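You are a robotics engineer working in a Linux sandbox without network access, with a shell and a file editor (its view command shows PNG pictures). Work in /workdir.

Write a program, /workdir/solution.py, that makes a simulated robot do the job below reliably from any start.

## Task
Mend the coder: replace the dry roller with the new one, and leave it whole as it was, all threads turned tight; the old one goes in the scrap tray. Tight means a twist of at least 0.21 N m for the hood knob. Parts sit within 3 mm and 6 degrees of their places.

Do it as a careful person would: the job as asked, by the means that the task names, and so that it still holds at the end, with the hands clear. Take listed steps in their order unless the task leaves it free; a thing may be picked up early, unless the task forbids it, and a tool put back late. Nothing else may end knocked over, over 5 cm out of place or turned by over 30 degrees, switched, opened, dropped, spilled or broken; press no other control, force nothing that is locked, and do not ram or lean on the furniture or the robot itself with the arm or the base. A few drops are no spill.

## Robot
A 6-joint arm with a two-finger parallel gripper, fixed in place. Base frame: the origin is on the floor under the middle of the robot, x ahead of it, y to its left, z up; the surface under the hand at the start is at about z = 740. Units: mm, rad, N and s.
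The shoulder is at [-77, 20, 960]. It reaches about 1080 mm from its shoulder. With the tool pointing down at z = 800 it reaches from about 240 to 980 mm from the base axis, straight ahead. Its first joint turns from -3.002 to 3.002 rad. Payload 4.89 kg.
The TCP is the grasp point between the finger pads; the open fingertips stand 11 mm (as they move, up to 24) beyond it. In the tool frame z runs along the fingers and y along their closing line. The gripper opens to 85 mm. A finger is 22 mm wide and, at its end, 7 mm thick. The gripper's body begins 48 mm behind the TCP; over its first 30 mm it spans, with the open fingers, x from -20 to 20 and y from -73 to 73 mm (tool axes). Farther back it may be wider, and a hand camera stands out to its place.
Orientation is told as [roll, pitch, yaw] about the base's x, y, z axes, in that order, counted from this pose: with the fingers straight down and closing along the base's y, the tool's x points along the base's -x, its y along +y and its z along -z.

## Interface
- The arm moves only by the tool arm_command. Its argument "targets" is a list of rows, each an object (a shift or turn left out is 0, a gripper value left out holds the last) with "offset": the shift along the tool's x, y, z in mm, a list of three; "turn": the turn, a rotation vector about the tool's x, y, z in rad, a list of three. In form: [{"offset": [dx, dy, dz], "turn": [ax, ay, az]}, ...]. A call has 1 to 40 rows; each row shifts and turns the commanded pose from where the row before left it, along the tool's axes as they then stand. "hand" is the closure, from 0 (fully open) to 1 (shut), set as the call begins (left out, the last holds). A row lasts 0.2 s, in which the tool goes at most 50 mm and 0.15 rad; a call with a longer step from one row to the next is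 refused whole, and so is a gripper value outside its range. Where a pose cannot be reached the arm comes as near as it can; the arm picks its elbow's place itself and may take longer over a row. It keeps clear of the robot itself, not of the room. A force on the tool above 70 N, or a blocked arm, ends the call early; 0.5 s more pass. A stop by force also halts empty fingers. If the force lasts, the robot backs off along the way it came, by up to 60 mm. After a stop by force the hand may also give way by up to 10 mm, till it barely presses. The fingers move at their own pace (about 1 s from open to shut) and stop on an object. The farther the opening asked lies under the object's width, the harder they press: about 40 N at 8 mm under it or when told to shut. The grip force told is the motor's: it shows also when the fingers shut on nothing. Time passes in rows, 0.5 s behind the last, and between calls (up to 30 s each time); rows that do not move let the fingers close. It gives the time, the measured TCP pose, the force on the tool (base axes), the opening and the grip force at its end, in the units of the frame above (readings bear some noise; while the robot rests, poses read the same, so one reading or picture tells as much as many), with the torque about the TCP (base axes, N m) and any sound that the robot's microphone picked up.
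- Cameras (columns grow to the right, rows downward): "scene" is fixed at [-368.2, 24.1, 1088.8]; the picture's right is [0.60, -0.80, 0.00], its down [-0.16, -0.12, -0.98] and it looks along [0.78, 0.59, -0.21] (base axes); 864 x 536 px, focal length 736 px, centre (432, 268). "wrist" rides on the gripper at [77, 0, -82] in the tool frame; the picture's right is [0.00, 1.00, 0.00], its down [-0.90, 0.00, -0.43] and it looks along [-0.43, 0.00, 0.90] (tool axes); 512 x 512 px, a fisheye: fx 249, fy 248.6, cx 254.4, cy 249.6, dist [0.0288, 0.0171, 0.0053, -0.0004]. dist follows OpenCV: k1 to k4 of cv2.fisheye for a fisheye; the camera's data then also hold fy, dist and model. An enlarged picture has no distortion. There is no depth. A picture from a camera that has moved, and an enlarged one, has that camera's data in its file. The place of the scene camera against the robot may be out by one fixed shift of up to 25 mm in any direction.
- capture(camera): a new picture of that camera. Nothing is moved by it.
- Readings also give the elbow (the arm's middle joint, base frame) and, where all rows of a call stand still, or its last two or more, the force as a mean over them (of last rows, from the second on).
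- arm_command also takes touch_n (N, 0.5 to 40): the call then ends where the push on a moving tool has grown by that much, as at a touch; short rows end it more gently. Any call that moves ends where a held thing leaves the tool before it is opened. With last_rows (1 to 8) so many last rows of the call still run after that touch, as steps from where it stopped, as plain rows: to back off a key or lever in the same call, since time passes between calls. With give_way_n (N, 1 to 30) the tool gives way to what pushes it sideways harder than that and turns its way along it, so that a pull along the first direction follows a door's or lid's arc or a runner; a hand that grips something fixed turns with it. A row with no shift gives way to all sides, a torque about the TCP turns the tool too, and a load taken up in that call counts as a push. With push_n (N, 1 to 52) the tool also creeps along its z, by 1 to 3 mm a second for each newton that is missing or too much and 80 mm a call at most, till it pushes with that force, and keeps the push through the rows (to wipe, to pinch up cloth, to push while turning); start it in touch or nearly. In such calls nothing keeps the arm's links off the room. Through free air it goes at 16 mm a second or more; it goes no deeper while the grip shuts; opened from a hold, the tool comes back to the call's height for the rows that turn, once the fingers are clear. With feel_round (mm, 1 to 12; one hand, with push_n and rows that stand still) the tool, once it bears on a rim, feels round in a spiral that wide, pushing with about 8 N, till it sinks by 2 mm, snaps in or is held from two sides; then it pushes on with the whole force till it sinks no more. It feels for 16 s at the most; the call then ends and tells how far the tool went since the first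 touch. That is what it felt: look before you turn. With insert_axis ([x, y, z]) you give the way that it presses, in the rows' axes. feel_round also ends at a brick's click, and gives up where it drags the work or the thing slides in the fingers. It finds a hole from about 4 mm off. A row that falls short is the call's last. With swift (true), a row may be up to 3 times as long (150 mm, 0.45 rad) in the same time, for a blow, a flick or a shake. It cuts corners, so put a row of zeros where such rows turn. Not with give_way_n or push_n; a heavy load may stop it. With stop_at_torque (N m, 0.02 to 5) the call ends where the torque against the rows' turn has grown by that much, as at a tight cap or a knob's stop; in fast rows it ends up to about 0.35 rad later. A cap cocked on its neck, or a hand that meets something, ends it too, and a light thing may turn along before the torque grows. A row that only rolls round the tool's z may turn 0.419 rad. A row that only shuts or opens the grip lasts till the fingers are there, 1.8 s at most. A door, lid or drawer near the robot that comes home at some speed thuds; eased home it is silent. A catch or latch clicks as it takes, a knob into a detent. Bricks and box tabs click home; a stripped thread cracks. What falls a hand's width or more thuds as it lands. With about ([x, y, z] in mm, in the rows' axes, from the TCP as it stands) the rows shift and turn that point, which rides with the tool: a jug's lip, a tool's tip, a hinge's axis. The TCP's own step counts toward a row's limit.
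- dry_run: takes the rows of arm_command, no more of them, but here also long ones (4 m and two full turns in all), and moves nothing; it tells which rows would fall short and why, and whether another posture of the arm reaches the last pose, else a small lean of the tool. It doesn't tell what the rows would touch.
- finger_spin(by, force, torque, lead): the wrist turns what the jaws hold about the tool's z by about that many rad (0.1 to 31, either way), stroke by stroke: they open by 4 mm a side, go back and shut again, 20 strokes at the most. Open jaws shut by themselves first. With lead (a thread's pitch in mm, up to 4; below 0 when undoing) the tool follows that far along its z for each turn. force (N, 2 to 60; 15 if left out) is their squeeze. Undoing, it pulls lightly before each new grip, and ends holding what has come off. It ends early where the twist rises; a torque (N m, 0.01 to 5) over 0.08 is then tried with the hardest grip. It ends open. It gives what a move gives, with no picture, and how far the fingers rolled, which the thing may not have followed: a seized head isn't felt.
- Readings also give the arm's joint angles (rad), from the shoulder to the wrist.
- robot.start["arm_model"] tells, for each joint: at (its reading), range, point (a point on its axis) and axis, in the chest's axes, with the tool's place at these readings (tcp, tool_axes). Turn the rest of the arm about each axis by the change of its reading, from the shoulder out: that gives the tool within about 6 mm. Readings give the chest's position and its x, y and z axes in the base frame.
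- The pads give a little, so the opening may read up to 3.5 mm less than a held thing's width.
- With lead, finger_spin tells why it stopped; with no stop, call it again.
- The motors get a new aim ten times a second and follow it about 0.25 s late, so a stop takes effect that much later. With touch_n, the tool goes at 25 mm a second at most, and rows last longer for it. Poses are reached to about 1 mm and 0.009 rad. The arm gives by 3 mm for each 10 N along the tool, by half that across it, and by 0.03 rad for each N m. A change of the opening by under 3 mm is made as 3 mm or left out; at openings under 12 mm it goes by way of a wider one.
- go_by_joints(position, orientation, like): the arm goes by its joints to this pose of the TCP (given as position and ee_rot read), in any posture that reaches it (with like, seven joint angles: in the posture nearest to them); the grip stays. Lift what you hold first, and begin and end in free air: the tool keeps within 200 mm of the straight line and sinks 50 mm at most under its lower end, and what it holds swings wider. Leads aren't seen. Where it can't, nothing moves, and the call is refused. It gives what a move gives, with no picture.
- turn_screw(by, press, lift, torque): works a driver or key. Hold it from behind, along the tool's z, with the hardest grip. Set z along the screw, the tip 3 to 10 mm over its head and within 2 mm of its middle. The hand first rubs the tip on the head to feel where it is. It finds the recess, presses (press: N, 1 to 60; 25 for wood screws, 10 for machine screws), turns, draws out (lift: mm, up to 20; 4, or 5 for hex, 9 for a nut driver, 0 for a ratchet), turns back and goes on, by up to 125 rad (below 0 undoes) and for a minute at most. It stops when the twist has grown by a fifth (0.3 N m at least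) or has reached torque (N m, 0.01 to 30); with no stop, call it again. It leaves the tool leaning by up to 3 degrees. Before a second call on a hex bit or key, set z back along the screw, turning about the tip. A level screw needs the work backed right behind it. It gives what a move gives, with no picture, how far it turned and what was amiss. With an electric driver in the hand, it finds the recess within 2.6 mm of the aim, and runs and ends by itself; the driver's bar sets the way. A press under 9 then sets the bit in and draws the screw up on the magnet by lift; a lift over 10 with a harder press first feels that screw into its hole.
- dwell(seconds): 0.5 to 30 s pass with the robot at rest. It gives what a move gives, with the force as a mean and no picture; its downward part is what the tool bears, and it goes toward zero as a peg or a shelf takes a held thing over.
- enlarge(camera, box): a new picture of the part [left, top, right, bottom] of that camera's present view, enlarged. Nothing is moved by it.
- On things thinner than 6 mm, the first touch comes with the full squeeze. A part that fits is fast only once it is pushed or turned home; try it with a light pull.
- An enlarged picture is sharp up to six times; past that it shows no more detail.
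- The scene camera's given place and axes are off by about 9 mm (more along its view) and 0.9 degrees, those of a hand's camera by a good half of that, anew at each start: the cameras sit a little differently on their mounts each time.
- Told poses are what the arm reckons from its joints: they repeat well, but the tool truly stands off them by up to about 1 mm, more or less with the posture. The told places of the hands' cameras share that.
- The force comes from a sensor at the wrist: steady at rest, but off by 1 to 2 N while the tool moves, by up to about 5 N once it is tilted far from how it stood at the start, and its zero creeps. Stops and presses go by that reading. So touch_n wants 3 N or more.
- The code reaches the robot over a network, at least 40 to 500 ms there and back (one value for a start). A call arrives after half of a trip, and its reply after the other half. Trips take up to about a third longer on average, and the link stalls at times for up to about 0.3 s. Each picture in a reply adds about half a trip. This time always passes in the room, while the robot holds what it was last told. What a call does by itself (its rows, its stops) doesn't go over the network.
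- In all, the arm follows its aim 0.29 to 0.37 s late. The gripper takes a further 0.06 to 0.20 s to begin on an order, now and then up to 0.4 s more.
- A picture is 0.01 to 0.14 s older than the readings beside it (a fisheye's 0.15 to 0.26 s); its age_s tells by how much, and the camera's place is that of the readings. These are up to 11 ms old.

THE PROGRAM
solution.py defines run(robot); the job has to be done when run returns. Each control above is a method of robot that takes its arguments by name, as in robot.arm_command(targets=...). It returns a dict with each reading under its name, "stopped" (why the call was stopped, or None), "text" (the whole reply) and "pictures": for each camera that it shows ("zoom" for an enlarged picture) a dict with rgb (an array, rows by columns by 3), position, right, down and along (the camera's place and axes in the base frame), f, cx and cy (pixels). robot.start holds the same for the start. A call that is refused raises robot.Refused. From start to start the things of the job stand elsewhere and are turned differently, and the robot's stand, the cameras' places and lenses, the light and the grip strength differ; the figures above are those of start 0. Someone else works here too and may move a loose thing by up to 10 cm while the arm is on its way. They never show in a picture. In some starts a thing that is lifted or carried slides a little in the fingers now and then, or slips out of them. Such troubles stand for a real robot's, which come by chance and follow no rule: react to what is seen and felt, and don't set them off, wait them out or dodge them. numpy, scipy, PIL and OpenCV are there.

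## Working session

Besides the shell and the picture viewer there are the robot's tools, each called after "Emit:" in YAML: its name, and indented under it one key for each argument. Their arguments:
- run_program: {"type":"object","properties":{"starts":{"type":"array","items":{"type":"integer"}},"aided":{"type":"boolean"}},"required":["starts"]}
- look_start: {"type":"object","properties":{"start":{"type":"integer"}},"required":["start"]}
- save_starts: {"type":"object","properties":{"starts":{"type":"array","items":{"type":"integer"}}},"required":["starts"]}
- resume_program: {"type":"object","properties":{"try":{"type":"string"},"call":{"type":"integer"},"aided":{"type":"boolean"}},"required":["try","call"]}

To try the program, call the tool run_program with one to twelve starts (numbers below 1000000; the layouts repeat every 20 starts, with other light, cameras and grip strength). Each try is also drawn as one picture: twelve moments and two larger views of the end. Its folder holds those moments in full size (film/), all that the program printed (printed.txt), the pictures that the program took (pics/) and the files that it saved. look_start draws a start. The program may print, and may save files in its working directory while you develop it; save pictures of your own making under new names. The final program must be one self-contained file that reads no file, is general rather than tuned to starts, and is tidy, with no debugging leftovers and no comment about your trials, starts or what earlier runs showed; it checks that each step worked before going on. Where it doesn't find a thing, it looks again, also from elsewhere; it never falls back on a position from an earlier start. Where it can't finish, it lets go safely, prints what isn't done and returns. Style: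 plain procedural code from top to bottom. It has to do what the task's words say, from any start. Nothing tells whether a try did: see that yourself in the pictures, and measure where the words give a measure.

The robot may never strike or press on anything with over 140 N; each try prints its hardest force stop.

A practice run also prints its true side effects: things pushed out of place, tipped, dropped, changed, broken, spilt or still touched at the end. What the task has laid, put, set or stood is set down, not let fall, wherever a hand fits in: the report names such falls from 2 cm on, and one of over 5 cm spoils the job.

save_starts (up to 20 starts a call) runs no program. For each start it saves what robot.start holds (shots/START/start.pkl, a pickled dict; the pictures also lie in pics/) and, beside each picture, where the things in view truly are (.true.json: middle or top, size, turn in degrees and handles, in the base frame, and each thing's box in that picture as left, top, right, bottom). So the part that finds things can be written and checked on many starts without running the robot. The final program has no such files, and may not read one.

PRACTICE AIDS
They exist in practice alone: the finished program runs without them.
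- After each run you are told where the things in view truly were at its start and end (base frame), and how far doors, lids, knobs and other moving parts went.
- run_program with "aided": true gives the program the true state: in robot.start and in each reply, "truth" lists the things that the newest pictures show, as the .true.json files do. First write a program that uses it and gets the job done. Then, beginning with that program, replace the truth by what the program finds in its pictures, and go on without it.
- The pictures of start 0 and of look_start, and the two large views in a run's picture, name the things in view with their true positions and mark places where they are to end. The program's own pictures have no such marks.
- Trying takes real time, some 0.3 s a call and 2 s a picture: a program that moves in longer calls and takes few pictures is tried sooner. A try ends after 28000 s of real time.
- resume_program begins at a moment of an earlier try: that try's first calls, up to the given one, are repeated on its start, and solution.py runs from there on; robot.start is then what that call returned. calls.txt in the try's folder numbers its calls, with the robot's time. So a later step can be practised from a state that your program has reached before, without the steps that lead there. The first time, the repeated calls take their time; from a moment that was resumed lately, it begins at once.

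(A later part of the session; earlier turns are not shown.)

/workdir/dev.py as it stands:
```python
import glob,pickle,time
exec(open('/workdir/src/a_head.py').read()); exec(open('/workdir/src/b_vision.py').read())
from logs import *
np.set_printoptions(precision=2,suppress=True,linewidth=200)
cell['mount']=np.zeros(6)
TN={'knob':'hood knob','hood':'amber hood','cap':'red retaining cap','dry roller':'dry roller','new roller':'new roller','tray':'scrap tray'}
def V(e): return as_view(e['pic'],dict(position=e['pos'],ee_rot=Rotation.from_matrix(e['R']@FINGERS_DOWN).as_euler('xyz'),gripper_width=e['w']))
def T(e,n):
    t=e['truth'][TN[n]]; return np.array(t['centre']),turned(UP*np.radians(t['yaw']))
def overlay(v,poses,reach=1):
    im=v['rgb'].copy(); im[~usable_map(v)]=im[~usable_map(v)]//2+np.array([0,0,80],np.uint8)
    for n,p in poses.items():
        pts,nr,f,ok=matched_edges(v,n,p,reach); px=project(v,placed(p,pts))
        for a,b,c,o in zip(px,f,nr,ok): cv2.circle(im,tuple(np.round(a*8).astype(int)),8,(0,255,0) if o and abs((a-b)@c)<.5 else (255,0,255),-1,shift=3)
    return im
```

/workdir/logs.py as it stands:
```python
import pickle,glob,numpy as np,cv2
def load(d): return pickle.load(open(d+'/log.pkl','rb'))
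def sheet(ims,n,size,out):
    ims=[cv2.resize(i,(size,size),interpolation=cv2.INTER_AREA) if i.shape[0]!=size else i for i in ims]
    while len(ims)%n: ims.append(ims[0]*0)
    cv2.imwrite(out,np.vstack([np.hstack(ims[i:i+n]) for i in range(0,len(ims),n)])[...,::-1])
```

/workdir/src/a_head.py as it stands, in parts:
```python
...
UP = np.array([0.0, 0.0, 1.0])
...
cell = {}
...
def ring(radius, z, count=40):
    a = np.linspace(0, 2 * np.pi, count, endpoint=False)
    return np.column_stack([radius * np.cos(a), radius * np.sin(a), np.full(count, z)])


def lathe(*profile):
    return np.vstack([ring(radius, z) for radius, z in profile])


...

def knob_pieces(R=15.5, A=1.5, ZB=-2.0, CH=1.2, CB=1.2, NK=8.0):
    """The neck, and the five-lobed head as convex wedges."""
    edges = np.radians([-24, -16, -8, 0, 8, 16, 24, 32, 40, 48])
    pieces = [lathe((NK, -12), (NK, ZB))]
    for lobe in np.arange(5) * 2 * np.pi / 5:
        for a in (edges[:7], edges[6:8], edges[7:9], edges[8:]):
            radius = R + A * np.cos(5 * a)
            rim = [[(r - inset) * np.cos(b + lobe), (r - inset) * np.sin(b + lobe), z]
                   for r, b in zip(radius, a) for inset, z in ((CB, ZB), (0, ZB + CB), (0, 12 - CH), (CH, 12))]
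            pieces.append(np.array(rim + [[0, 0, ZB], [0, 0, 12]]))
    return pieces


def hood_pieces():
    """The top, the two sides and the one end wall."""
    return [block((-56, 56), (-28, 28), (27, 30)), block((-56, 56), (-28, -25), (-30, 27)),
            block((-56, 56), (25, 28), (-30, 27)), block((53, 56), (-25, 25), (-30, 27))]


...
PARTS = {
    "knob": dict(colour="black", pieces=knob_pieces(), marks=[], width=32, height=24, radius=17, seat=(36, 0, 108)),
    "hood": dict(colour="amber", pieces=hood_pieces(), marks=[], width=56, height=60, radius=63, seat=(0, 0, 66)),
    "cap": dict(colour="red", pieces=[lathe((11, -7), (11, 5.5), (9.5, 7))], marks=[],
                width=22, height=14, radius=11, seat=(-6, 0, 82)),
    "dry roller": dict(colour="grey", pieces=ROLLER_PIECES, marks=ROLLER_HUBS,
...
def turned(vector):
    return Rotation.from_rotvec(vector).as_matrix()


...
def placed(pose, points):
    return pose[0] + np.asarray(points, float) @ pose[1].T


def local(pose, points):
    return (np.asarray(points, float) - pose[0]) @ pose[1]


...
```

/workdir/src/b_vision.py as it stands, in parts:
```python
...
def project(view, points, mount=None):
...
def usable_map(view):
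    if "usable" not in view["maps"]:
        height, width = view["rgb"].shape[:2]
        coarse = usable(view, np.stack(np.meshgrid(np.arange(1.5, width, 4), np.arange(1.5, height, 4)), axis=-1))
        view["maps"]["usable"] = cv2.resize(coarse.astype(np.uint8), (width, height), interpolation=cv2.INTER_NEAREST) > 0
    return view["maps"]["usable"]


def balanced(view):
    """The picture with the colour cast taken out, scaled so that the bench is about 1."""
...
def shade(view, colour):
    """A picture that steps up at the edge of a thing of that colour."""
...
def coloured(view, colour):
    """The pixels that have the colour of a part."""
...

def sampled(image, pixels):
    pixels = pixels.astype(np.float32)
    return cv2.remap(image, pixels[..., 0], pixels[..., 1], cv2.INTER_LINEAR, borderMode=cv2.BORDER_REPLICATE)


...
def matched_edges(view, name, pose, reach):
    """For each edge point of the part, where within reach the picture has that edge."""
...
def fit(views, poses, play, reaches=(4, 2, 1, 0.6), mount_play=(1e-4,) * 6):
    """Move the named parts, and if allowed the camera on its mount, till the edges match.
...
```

View /workdir/w/a.png

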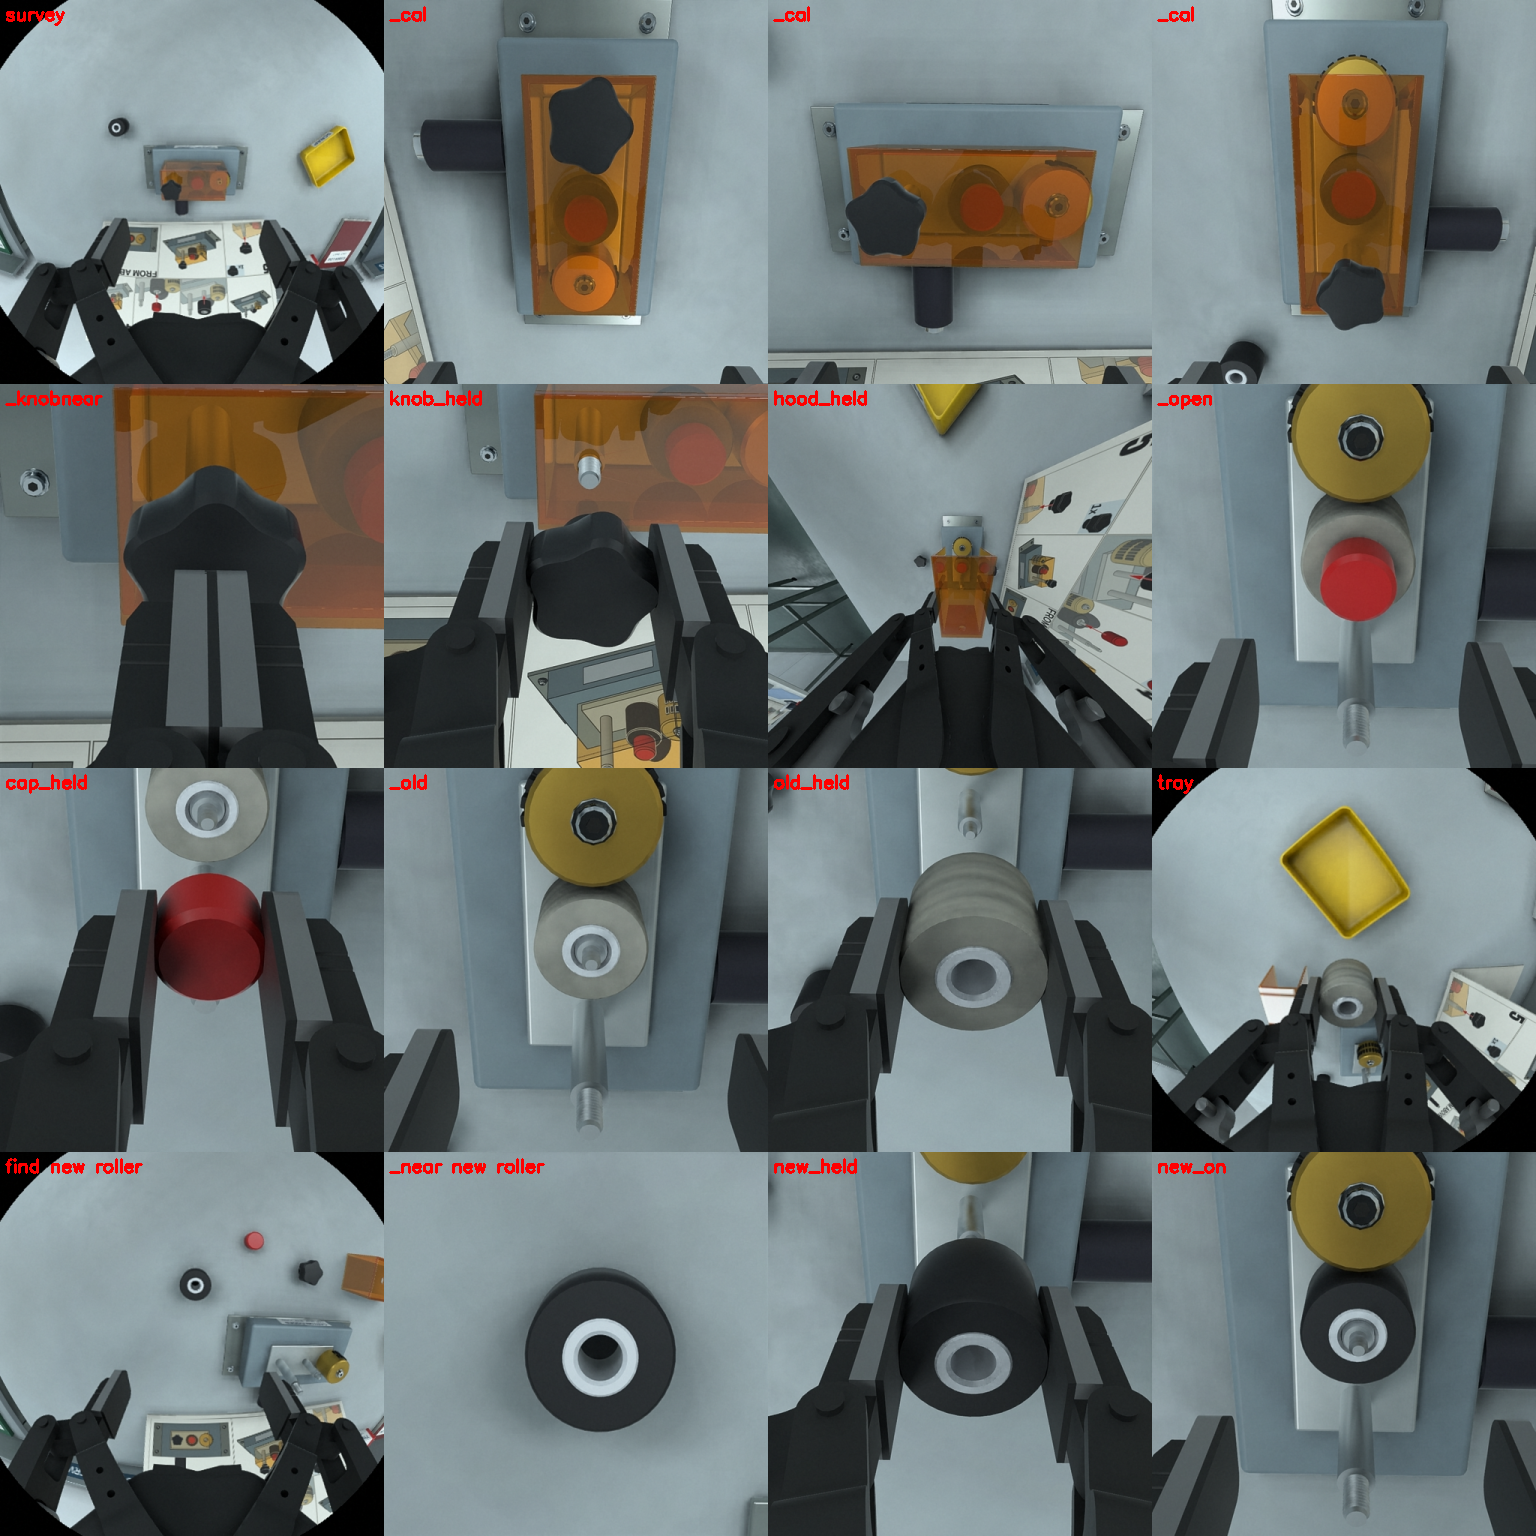

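View /workdir/w/b.png

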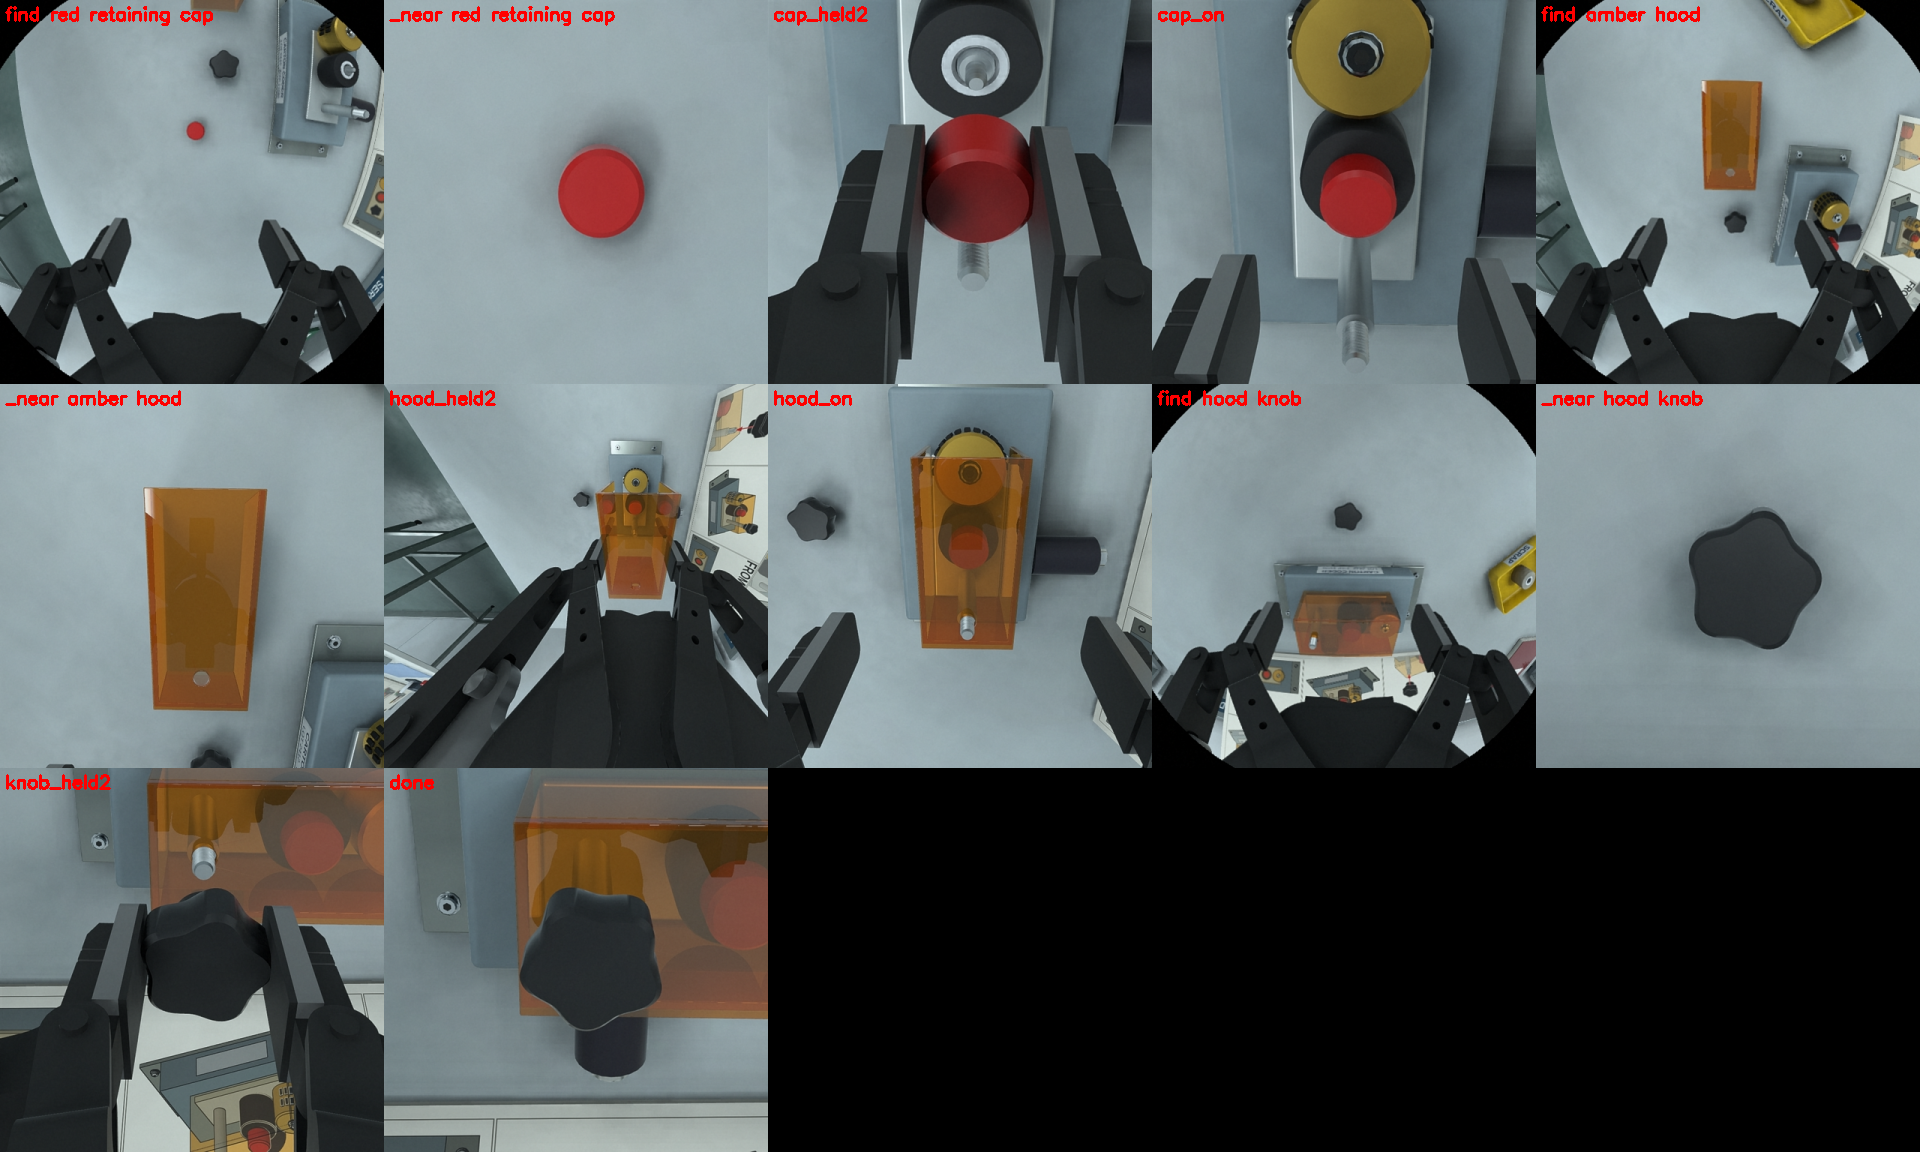

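View /workdir/start0/pics/000_scene.png

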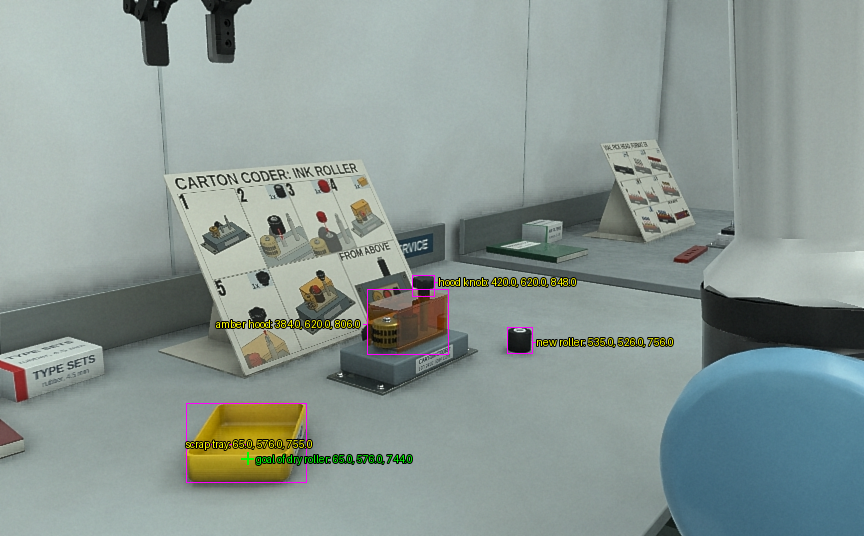

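```bash
cd /workdir && cat > t3.py <<'E'
exec(open('dev.py').read())
M=pickle.load(open('w/mounts.pkl','rb'))
d='runs/013_start0'; L=load(d); cell['mount']=M[d]
ims=[]
for tag,n in (('_near hood knob','knob'),('knob_held','knob'),('done','knob'),('cap_held','cap'),('_near red retaining cap','cap'),('cap_on','cap'),('old_held','dry roller'),('new_held','new roller'),('_near new roller','new roller')):
    i=[k for k,e in enumerate(L) if e['tag']==tag][0]; e=L[i]; v=V(e)
    j=i
    while TN[n] not in L[j]['truth']: j-=1
    p=T(L[j],n); print(L[j]['truth'][TN[n]])
    if n=='knob': p=(p[0],p[1]@turned(UP*np.radians(-18)))
    P,m,sh=fit([v],{n:p},(2,2,1,.01,.01,.2),(3,2,1,.6))
    print(tag,P[n][0]-p[0],sh)
    ims.append(overlay(v,P))
sheet(ims,3,512,'w/a.png')
E
python t3.py
```

```text
{'name': 'hood knob', 'centre': [385.0, 501.0, 752.0], 'size': [33.0, 33.0, 24.0], 'yaw': -12.0, 'tilt': 0, 'foot_top_z': [740.0, 764.0]}
_near hood knob [-0.29  0.13  0.18] {'knob': np.float64(0.8617886178861789)}
{'name': 'hood knob', 'centre': [420.0, 620.0, 895.0], 'size': [33.0, 33.0, 24.0], 'yaw': -12.0, 'tilt': 0, 'foot_top_z': [883.0, 907.0]}
knob_held [0.7  1.2  0.45] {'knob': np.float64(0.8860759493670886)}
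{'name': 'hood knob', 'centre': [420.0, 620.0, 848.0], 'size': [33.0, 33.0, 24.0], 'yaw': -43.0, 'tilt': 0, 'foot_top_z': [836.0, 860.0]}
done [ 0.35  0.65 -0.74] {'knob': np.float64(0.8091603053435115)}
{'name': 'red retaining cap', 'centre': [378.0, 620.0, 875.0], 'size': [22.0, 22.0, 14.0], 'yaw': 0.0, 'tilt': 0, 'foot_top_z': [868.0, 882.0]}
cap_held [ 0.89 -0.3  -0.22] {'cap': np.float64(0.921875)}
{'name': 'red retaining cap', 'centre': [464.0, 470.0, 747.0], 'size': [22.0, 22.0, 14.0], 'yaw': 0.0, 'tilt': 0, 'foot_top_z': [740.0, 754.0]}
_near red retaining cap [0.92 1.05 0.37] {'cap': np.float64(0.9078947368421053)}
{'name': 'red retaining cap', 'centre': [378.0, 620.0, 822.0], 'size': [22.0, 22.0, 14.0], 'yaw': -8.0, 'tilt': 0, 'foot_top_z': [815.0, 829.0]}
cap_on [0.84 0.12 0.28] {'cap': np.float64(1.0)}
{'name': 'dry roller', 'centre': [378.0, 620.0, 887.0], 'size': [36.0, 36.0, 32.0], 'yaw': 0.0, 'tilt': 0, 'foot_top_z': [871.0, 903.0]}
old_held [ 1.06 -0.21 -0.16] {'dry roller': np.float64(0.9551282051282052)}
{'name': 'new roller', 'centre': [378.0, 620.0, 863.0], 'size': [36.0, 36.0, 32.0], 'yaw': 16.0, 'tilt': 0, 'foot_top_z': [847.0, 879.0]}
new_held [ 0.67 -0.14 -0.33] {'new roller': np.float64(0.9548387096774194)}
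{'name': 'new roller', 'centre': [535.0, 526.0, 756.0], 'size': [36.0, 36.0, 32.0], 'yaw': 106.0, 'tilt': 0, 'foot_top_z': [740.0, 772.0]}
_near new roller [0.19 0.36 0.41] {'new roller': np.float64(1.0)}
```

View /workdir/w/a.png

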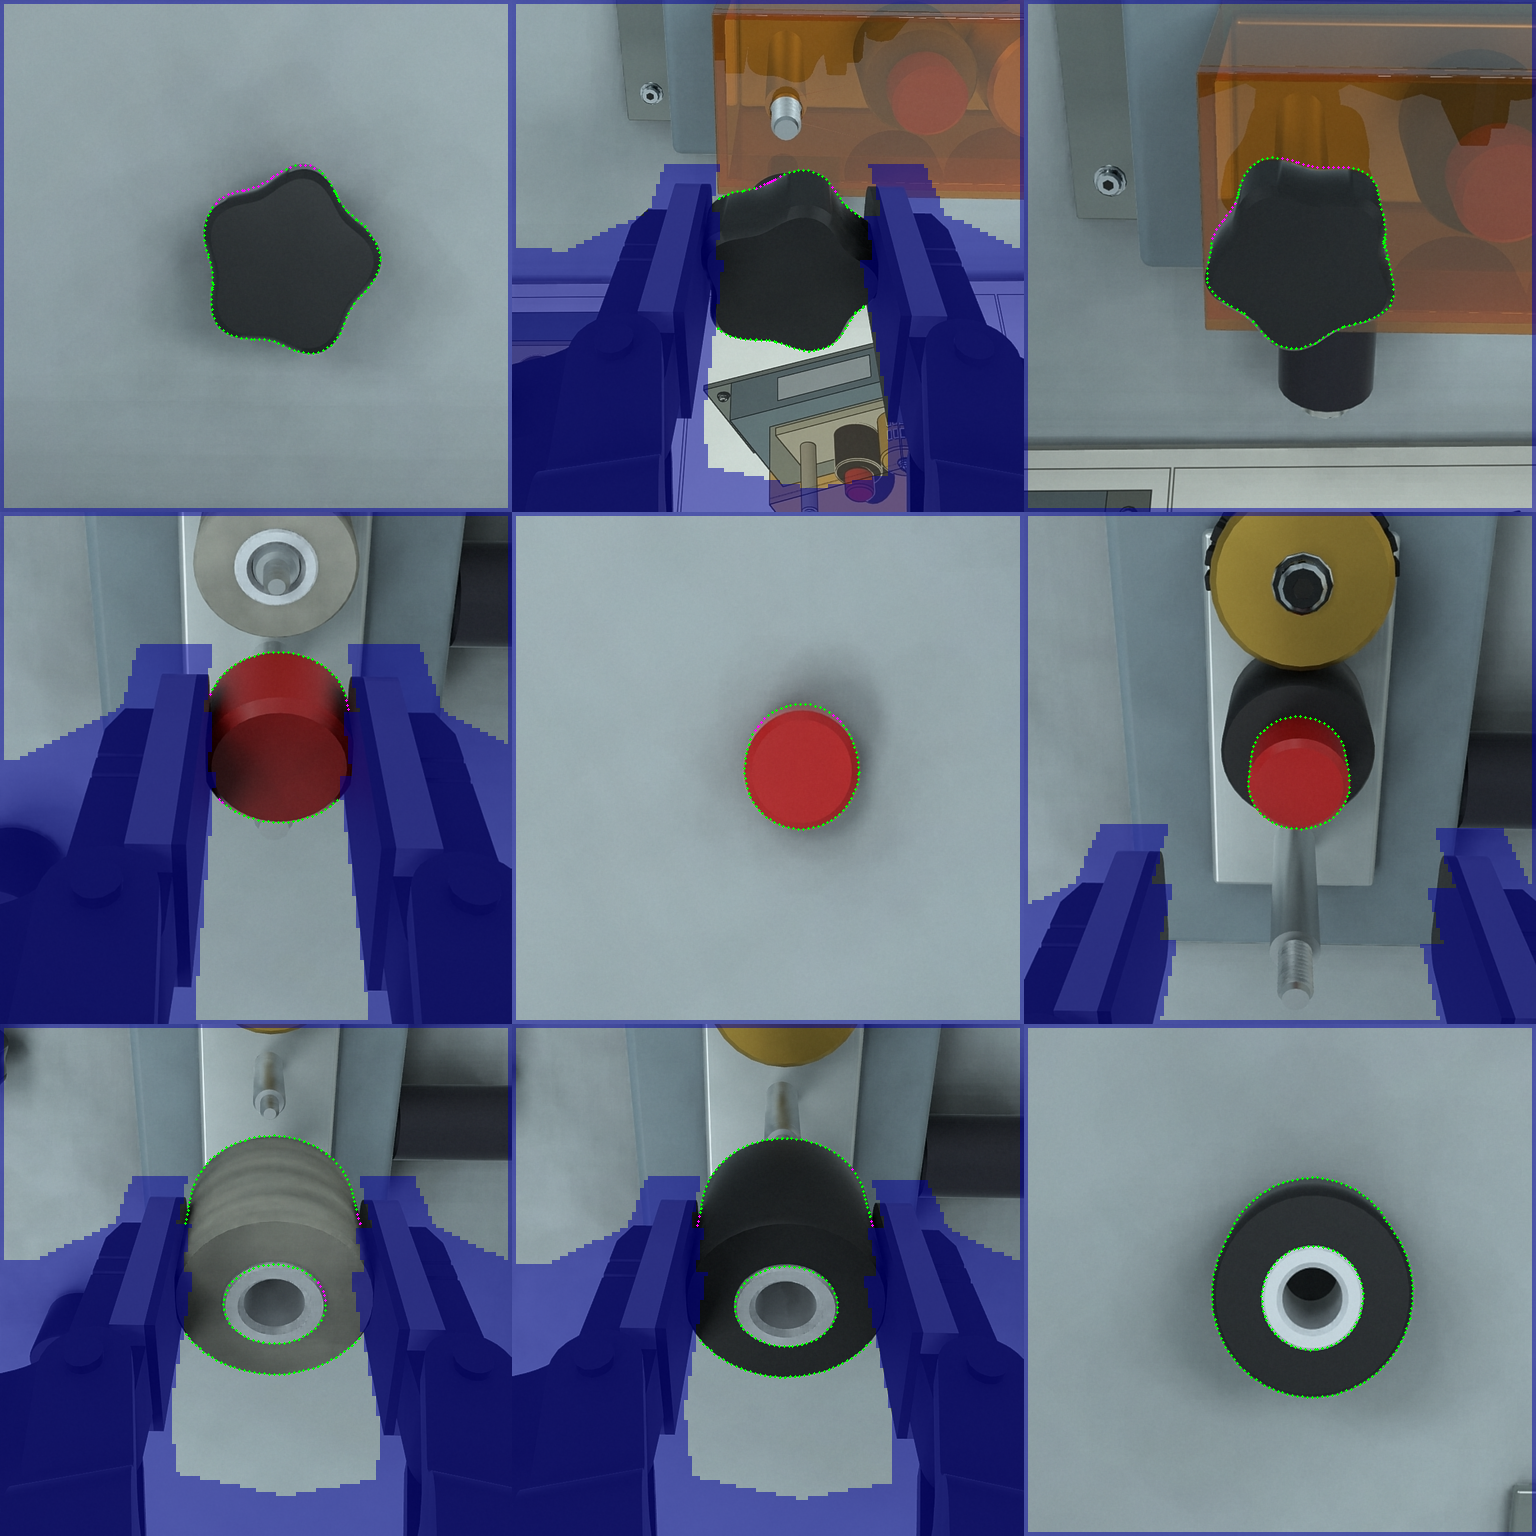

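```bash
cd /workdir && nproc && free -g | head -2 && cat > t4.py <<'E'
exec(open('dev.py').read())
import multiprocessing as mp
cv2.setNumThreads(1)
M=pickle.load(open('w/mounts.pkl','rb'))
D=[]
for d in sorted(M)[::2]:
    L=load(d); items=[]
    for tag,n in (('_near hood knob','knob'),('knob_held','knob'),('knob_held2','knob'),('done','knob'),('cap_held','cap'),('_near red retaining cap','cap'),('cap_on','cap'),('_open','cap'),('old_held','dry roller'),('new_held','new roller'),('_near new roller','new roller'),('new_on','new roller')):
        I=[k for k,e in enumerate(L) if e['tag']==tag]
        if not I: continue
        i=I[-1]; j=i
        while TN[n] not in L[j]['truth']: j-=1
        if L[j]['truth'][TN[n]]['tilt']>2: continue
        p=T(L[j],n)
        if n=='knob': p=(p[0],p[1]@turned(UP*np.radians(-18)))
        v=V(L[i]); shade(v,PARTS[n]['colour'])
        D.append((d,tag,n,v,p))
def setp(kind,x):
    if kind=='knob': PARTS['knob']['pieces']=knob_pieces(*x)
    if kind=='cap': PARTS['cap']['pieces']=[lathe((x[0]-x[3],-7),(x[0],-7+x[3]),(x[0],7-x[1]),(x[0]-x[2],7))]
    if kind=='roller':
        for n in('dry roller','new roller'):
            PARTS[n]['pieces']=[lathe((x[0]-x[2],-x[1]),(x[0],-x[1]+x[2]),(x[0],x[1]-x[2]),(x[0]-x[2],x[1]))]; PARTS[n]['marks']=[(ring(x[3],16),UP,0.)]
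def cost(a):
    kind,x=a; setp(kind,x); c=[]
    for d,tag,n,v,p in D:
        if kind not in n: continue
        cell['mount']=M[d]
        P,m,sh=fit([v],{n:p},(2,2,.3 if 'held' in tag else .05,.003,.003,.2),(2,1,.6))
        pts,nr,f,ok=matched_edges(v,n,P[n],1.); r=np.sum((project(v,placed(P[n],pts))-f)*nr,1)
        c.append(np.mean(np.where(ok>0,r**2/(r**2+.25**2),1)))
    return np.mean(c)
if __name__=='__main__':
  with mp.Pool() as pool:
    for kind,x in (('knob',[15.5,1.5,-2,1.2,1.2,8]),('cap',[11,1.5,1.5,.1]),('roller',[18,15.5,.8,9])):
        x=np.array(x,float); best=cost((kind,x)); print(kind,best)
        for s in (.8,.8,.4,.4,.4,.2,.2,.2,.1,.1):
            C=[x+g*s*np.eye(len(x))[i] for i in range(len(x)) for g in(-1,1)]
            r=pool.map(cost,[(kind,c) for c in C]); k=np.argmin(r)
            if r[k]<best: best=r[k]; x=C[k]
        print(kind,x,best,flush=True)
E
time python t4.py
```

```text
2
               total        used        free      shared  buff/cache   available
Mem:               3           0           3           0           0           3
knob 0.3044107416455575
knob [15.5  1.6 -2.3  1.2  1.2  7.2] 0.271946639846614
cap 0.1383008951107447
cap [11.   1.2  1.1  0.4] 0.11797789624946106
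roller 0.2185695518961456
roller [18.  15.5  0.8  9.1] 0.18633216710854827
real	0m57.759s
user	1m49.074s
sys	0m0.464s
```

```bash
cd /workdir && python - <<'E'
import re
s=open('src/a_head.py').read()
a=s.index('def knob_pieces'); b=s.index('def hood_pieces')
s=s[:a]+'''def knob_pieces():
    """The neck, and the five-lobed head as convex wedges."""
    edges = np.radians([-24, -16, -8, 0, 8, 16, 24, 32, 40, 48])
    pieces = [lathe((7.2, -12), (7.2, -2.3))]
    for lobe in np.arange(5) * 2 * np.pi / 5:
        for wedge in (edges[:7], edges[6:8], edges[7:9], edges[8:]):
            rim = [[(r - inset) * np.cos(a + lobe), (r - inset) * np.sin(a + lobe), z]
                   for a, r in zip(wedge, 15.5 + 1.6 * np.cos(5 * wedge))
                   for inset, z in ((1.2, -2.3), (0, -1.1), (0, 10.8), (1.2, 12))]
            pieces.append(np.array(rim + [[0, 0, -2.3], [0, 0, 12]]))
    return pieces


'''+s[b:]
s=s.replace('lathe((11, -7), (11, 5.5), (9.5, 7))','lathe((10.6, -7), (11, -6.6), (11, 5.8), (9.9, 7))').replace('ring(9, ','ring(9.1, ')
open('src/a_head.py','w').write(s)
E
grep -h "touch_n': 4" runs/01[34]_*/log.txt | head -0; for d in runs/01[34]_*; do grep "touch_n': 4" $d/log.txt | head -1 | cut -c1-150; done
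cat > t5.py <<'E'
exec(open('dev.py').read())
M=pickle.load(open('w/mounts.pkl','rb'))
ims=[]
for d in sorted(M):
    L=load(d); cell['mount']=M[d]; v=V(L[0]); ims.append(v['rgb'])
    c=T(L[0],'hood'); t=L[0]['truth']
    print(d[9:],c[0][:2],round(np.hypot(c[0][0]-60,c[0][1])),t['amber hood']['yaw'],{k:(local(c,x['centre'])[:2].round().tolist(),round(x['yaw']-t['amber hood']['yaw'])) for k,x in t.items() if k in('new roller','scrap tray','leaflet')})
sheet(ims,5,400,'w/a.png')
E
python t5.py
```

```text
17 arm_command {'touch_n': 4} t 22.9 [669.5, 129.8, 883.7] [-0.002, 0.0, -0.002] F [0.0, -0.5, 1.2] T [0.06, 0.04, 0.01] w 0.0 30.8 j7 -0.005  ['row 1
17 arm_command {'touch_n': 4} t 22.8 [735.4, 212.5, 884.2] [0.0, 0.003, 0.784] F [0.5, 0.3, 2.1] T [-0.01, -0.03, 0.02] w 0.0 33.6 j7 -0.668  ['row 1:
17 arm_command {'touch_n': 4} t 22.8 [470.5, 669.9, 883.7] [0.004, 0.004, 1.569] F [0.2, -0.2, 0.7] T [-0.04, 0.02, 0.01] w 0.0 31.7 j7 -0.719  ['row 
17 arm_command {'touch_n': 4} t 22.0 [700.5, 247.5, 883.2] [0.001, 0.004, 0.784] F [-0.6, -0.1, 0.1] T [-0.01, -0.08, 0.02] w 0.0 29.4 j7 -0.611  ['ro
17 arm_command {'touch_n': 4} t 26.4 [669.9, -470.5, 883.3] [0.002, 0.0, -0.002] F [0.1, -1.5, 1.8] T [0.16, -0.04, 0.02] w 0.0 26.9 j7 -0.831  ['row 
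17 arm_command {'touch_n': 4} t 20.9 [619.9, -370.1, 883.6] [0.0, -0.002, -0.002] F [0.7, -0.8, 1.2] T [0.04, 0.04, 0.03] w 0.0 24.8 j7 -0.784  ['row 
17 arm_command {'touch_n': 4} t 21.6 [620.4, -520.1, 883.6] [0.004, 0.002, 0.002] F [0.1, -0.9, 0.2] T [0.1, -0.02, 0.01] w 0.0 24.8 j7 -0.925  ['row 
17 arm_command {'touch_n': 4} t 23.2 [369.9, 770.0, 884.1] [0.003, 0.006, 1.569] F [0.0, 0.5, 1.2] T [-0.06, -0.03, 0.02] w 0.0 27.5 j7 -0.545  ['row 
17 arm_command {'touch_n': 4} t 24.7 [619.7, -369.1, 883.5] [0.003, 0.0, -0.003] F [0.5, -0.5, 1.0] T [0.05, 0.0, 0.01] w 0.0 28.1 j7 -0.782  ['row 1:
17 arm_command {'touch_n': 4} t 25.1 [370.8, 620.3, 883.3] [0.005, 0.002, 1.569] F [0.6, 0.8, 1.3] T [-0.12, 0.09, 0.01] w 0.0 28.6 j7 -0.658  ['row 1
17 arm_command {'touch_n': 4} t 21.8 [806.5, 212.3, 883.8] [0.003, 0.0, 0.784] F [0.5, 0.5, 1.2] T [-0.05, 0.04, 0.0] w 0.0 22.5 j7 -0.681  ['row 1: T
17 arm_command {'touch_n': 4} t 21.6 [720.4, -319.7, 884.3] [0.002, 0.002, 0.0] F [-0.1, -0.7, 0.7] T [0.09, -0.06, 0.01] w 0.0 26.8 j7 -0.635  ['row 
start0 [384. 620.] 700 0.0 {'new roller': ([151.0, -94.0], 106), 'leaflet': ([26.0, 236.0], 2), 'scrap tray': ([-319.0, -44.0], 38)}
start1 [675. 344.] 705 -45.0 {'new roller': ([-49.0, -69.0], 183), 'leaflet': ([45.0, 223.0], -6), 'scrap tray': ([-188.0, -130.0], 24)}
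start2 [ 720. -284.] 719 -90.0 {'new roller': ([14.0, -156.0], -84), 'leaflet': ([64.0, 232.0], -17), 'scrap tray': ([-291.0, 77.0], -22)}
start4 [484. 620.] 751 0.0 {'new roller': ([21.0, -108.0], -119), 'leaflet': ([67.0, 224.0], 1), 'scrap tray': ([-270.0, 91.0], 20)}
start6 [710. 308.] 719 -45.0 {'new roller': ([132.0, -101.0], 30), 'leaflet': ([18.0, 272.0], 5), 'scrap tray': ([-233.0, 69.0], -1)}
start8 [384. 720.] 790 0.0 {'new roller': ([136.0, -140.0], -174), 'leaflet': ([16.0, 226.0], 16), 'scrap tray': ([-221.0, -167.0], 8)}
start10 [670. 166.] 632 -90.0 {'new roller': ([278.0, 95.0], 38), 'leaflet': ([-41.0, 241.0], -9), 'scrap tray': ([-311.0, 9.0], 23)}
start11 [710. 238.] 692 -45.0 {'new roller': ([-16.0, -209.0], -64), 'scrap tray': ([-183.0, -146.0], -40), 'leaflet': ([81.0, 216.0], -6)}
start12 [434. 670.] 767 0.0 {'new roller': ([-176.0, 67.0], -81), 'leaflet': ([-55.0, 268.0], 1), 'scrap tray': ([-295.0, 42.0], 7)}
start13 [675. 273.] 673 -45.0 {'new roller': ([209.0, -52.0], -6), 'scrap tray': ([-228.0, -74.0], 3), 'leaflet': ([22.0, 292.0], 0)}
start14 [ 670. -434.] 749 -90.0 {'new roller': ([162.0, 12.0], 87), 'scrap tray': ([-185.0, -157.0], 4), 'leaflet': ([109.0, 224.0], 10)}
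start15 [ 620. -334.] 652 -90.0 {'new roller': ([193.0, -183.0], 169), 'leaflet': ([61.0, 217.0], -12), 'scrap tray': ([-292.0, -23.0], -6)}
start16 [ 620. -484.] 740 -90.0 {'new roller': ([-28.0, -246.0], 18), 'leaflet': ([-31.0, 251.0], 1), 'scrap tray': ([-292.0, 23.0], 10)}
start17 [334. 770.] 817 0.0 {'new roller': ([268.0, 49.0], 71), 'leaflet': ([76.0, 251.0], -3), 'scrap tray': ([-232.0, 45.0], -8)}
start18 [ 620. -334.] 652 -90.0 {'new roller': ([145.0, -167.0], 144), 'scrap tray': ([-231.0, -74.0], -27), 'leaflet': ([-30.0, 267.0], 3)}
start5 [334. 620.] 678 0.0 {'new roller': ([15.0, -217.0], -111), 'leaflet': ([40.0, 241.0], 5), 'scrap tray': ([-276.0, -31.0], -18)}
start7 [781. 238.] 759 -45.0 {'new roller': ([54.0, -112.0], 179), 'leaflet': ([8.0, 209.0], -6), 'scrap tray': ([-264.0, -50.0], -35)}
start9 [ 720. -284.] 719 -90.0 {'new roller': ([197.0, -32.0], 90), 'leaflet': ([-30.0, 226.0], 16), 'scrap tray': ([-267.0, -39.0], 24)}grep: runs/013_start0/log.txt: No such file or directory
grep: runs/013_start1/log.txt: No such file or directory
grep: runs/013_start2/log.txt: No such file or directory
grep: runs/013_start4/log.txt: No such file or directory
grep: runs/013_start6/log.txt: No such file or directory
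grep: runs/013_start8/log.txt: No such file or directory
```

View /workdir/w/a.png

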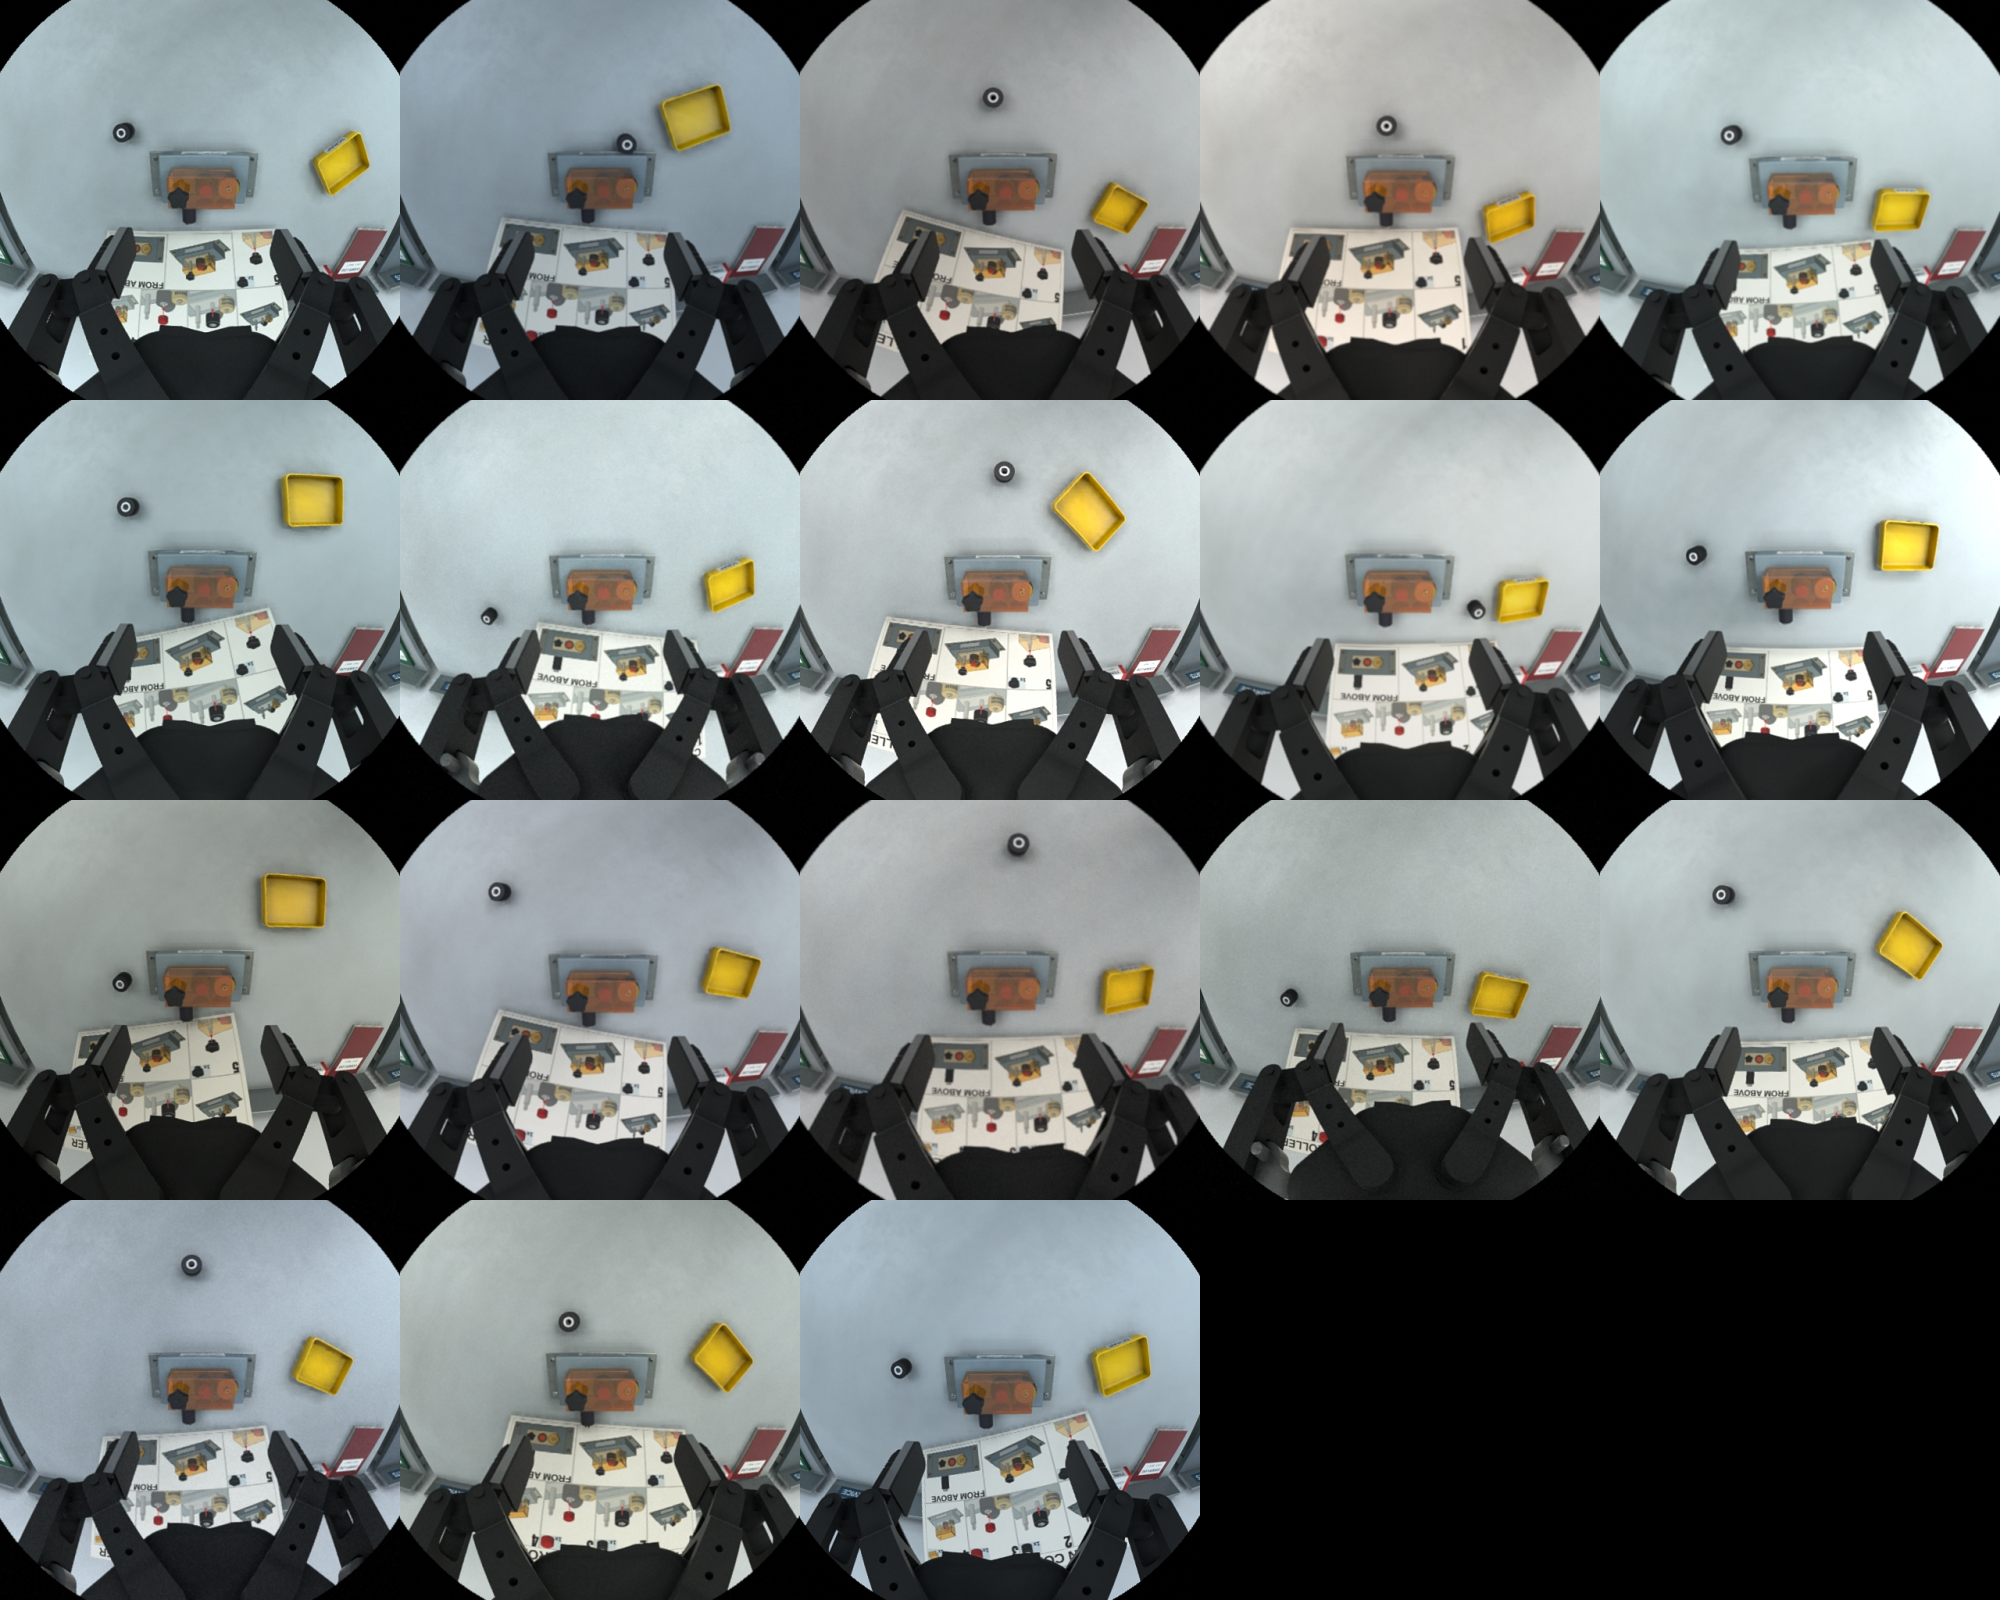

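```bash
cd /workdir && python - <<'E'
s=open('src/b_vision.py').read()
s=s.replace('''def sampled(image''','''def bare_bench(view):
    """The pixels of the largest patch that is crossed by no edge."""
    light = np.log(cv2.GaussianBlur(balanced(view), (0, 0), 1.0) + 0.05)
    slope = np.hypot(*np.gradient(light, axis=(0, 1))).max(axis=-1)
    plain = (slope < 0.014) & usable_map(view) & (balanced(view).min(axis=-1) > 0.45)
    plain = cv2.morphologyEx(plain.astype(np.uint8), cv2.MORPH_OPEN, np.ones((5, 5)))
    _, labels, stats, _ = cv2.connectedComponentsWithStats(plain, connectivity=4)
    return labels == 1 + np.argmax(np.append(stats[1:, cv2.CC_STAT_AREA], 0))


def sampled(image''')
open('src/b_vision.py','w').write(s)
E
cat > t6.py <<'E'
exec(open('dev.py').read())
import sys
M=pickle.load(open('w/mounts.pkl','rb'))
ims=[]
tags=sys.argv[1].split(',')
for i,d in enumerate(sorted(M)):
    L=load(d); cell['mount']=M[d]; E=[e for e in L if e['tag']==tags[i%len(tags)]]
    if not E: continue
    v=V(E[0]); im=v['rgb'].copy()
    im[bare_bench(v)]=im[bare_bench(v)]*[.7,1,.7]
    for c,k in (('black',(0,0,255)),('red',(255,0,0)),('amber',(255,128,0)),('yellow',(255,255,0)),('grey',(255,0,255))): im[coloured(v,c)]=k
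    ims.append(im)
sheet(ims[:16],4,480,'w/a.png')
E
python t6.py "survey,tray,find new roller,find red retaining cap,find amber hood,find hood knob"
```

```text
(no output)
```

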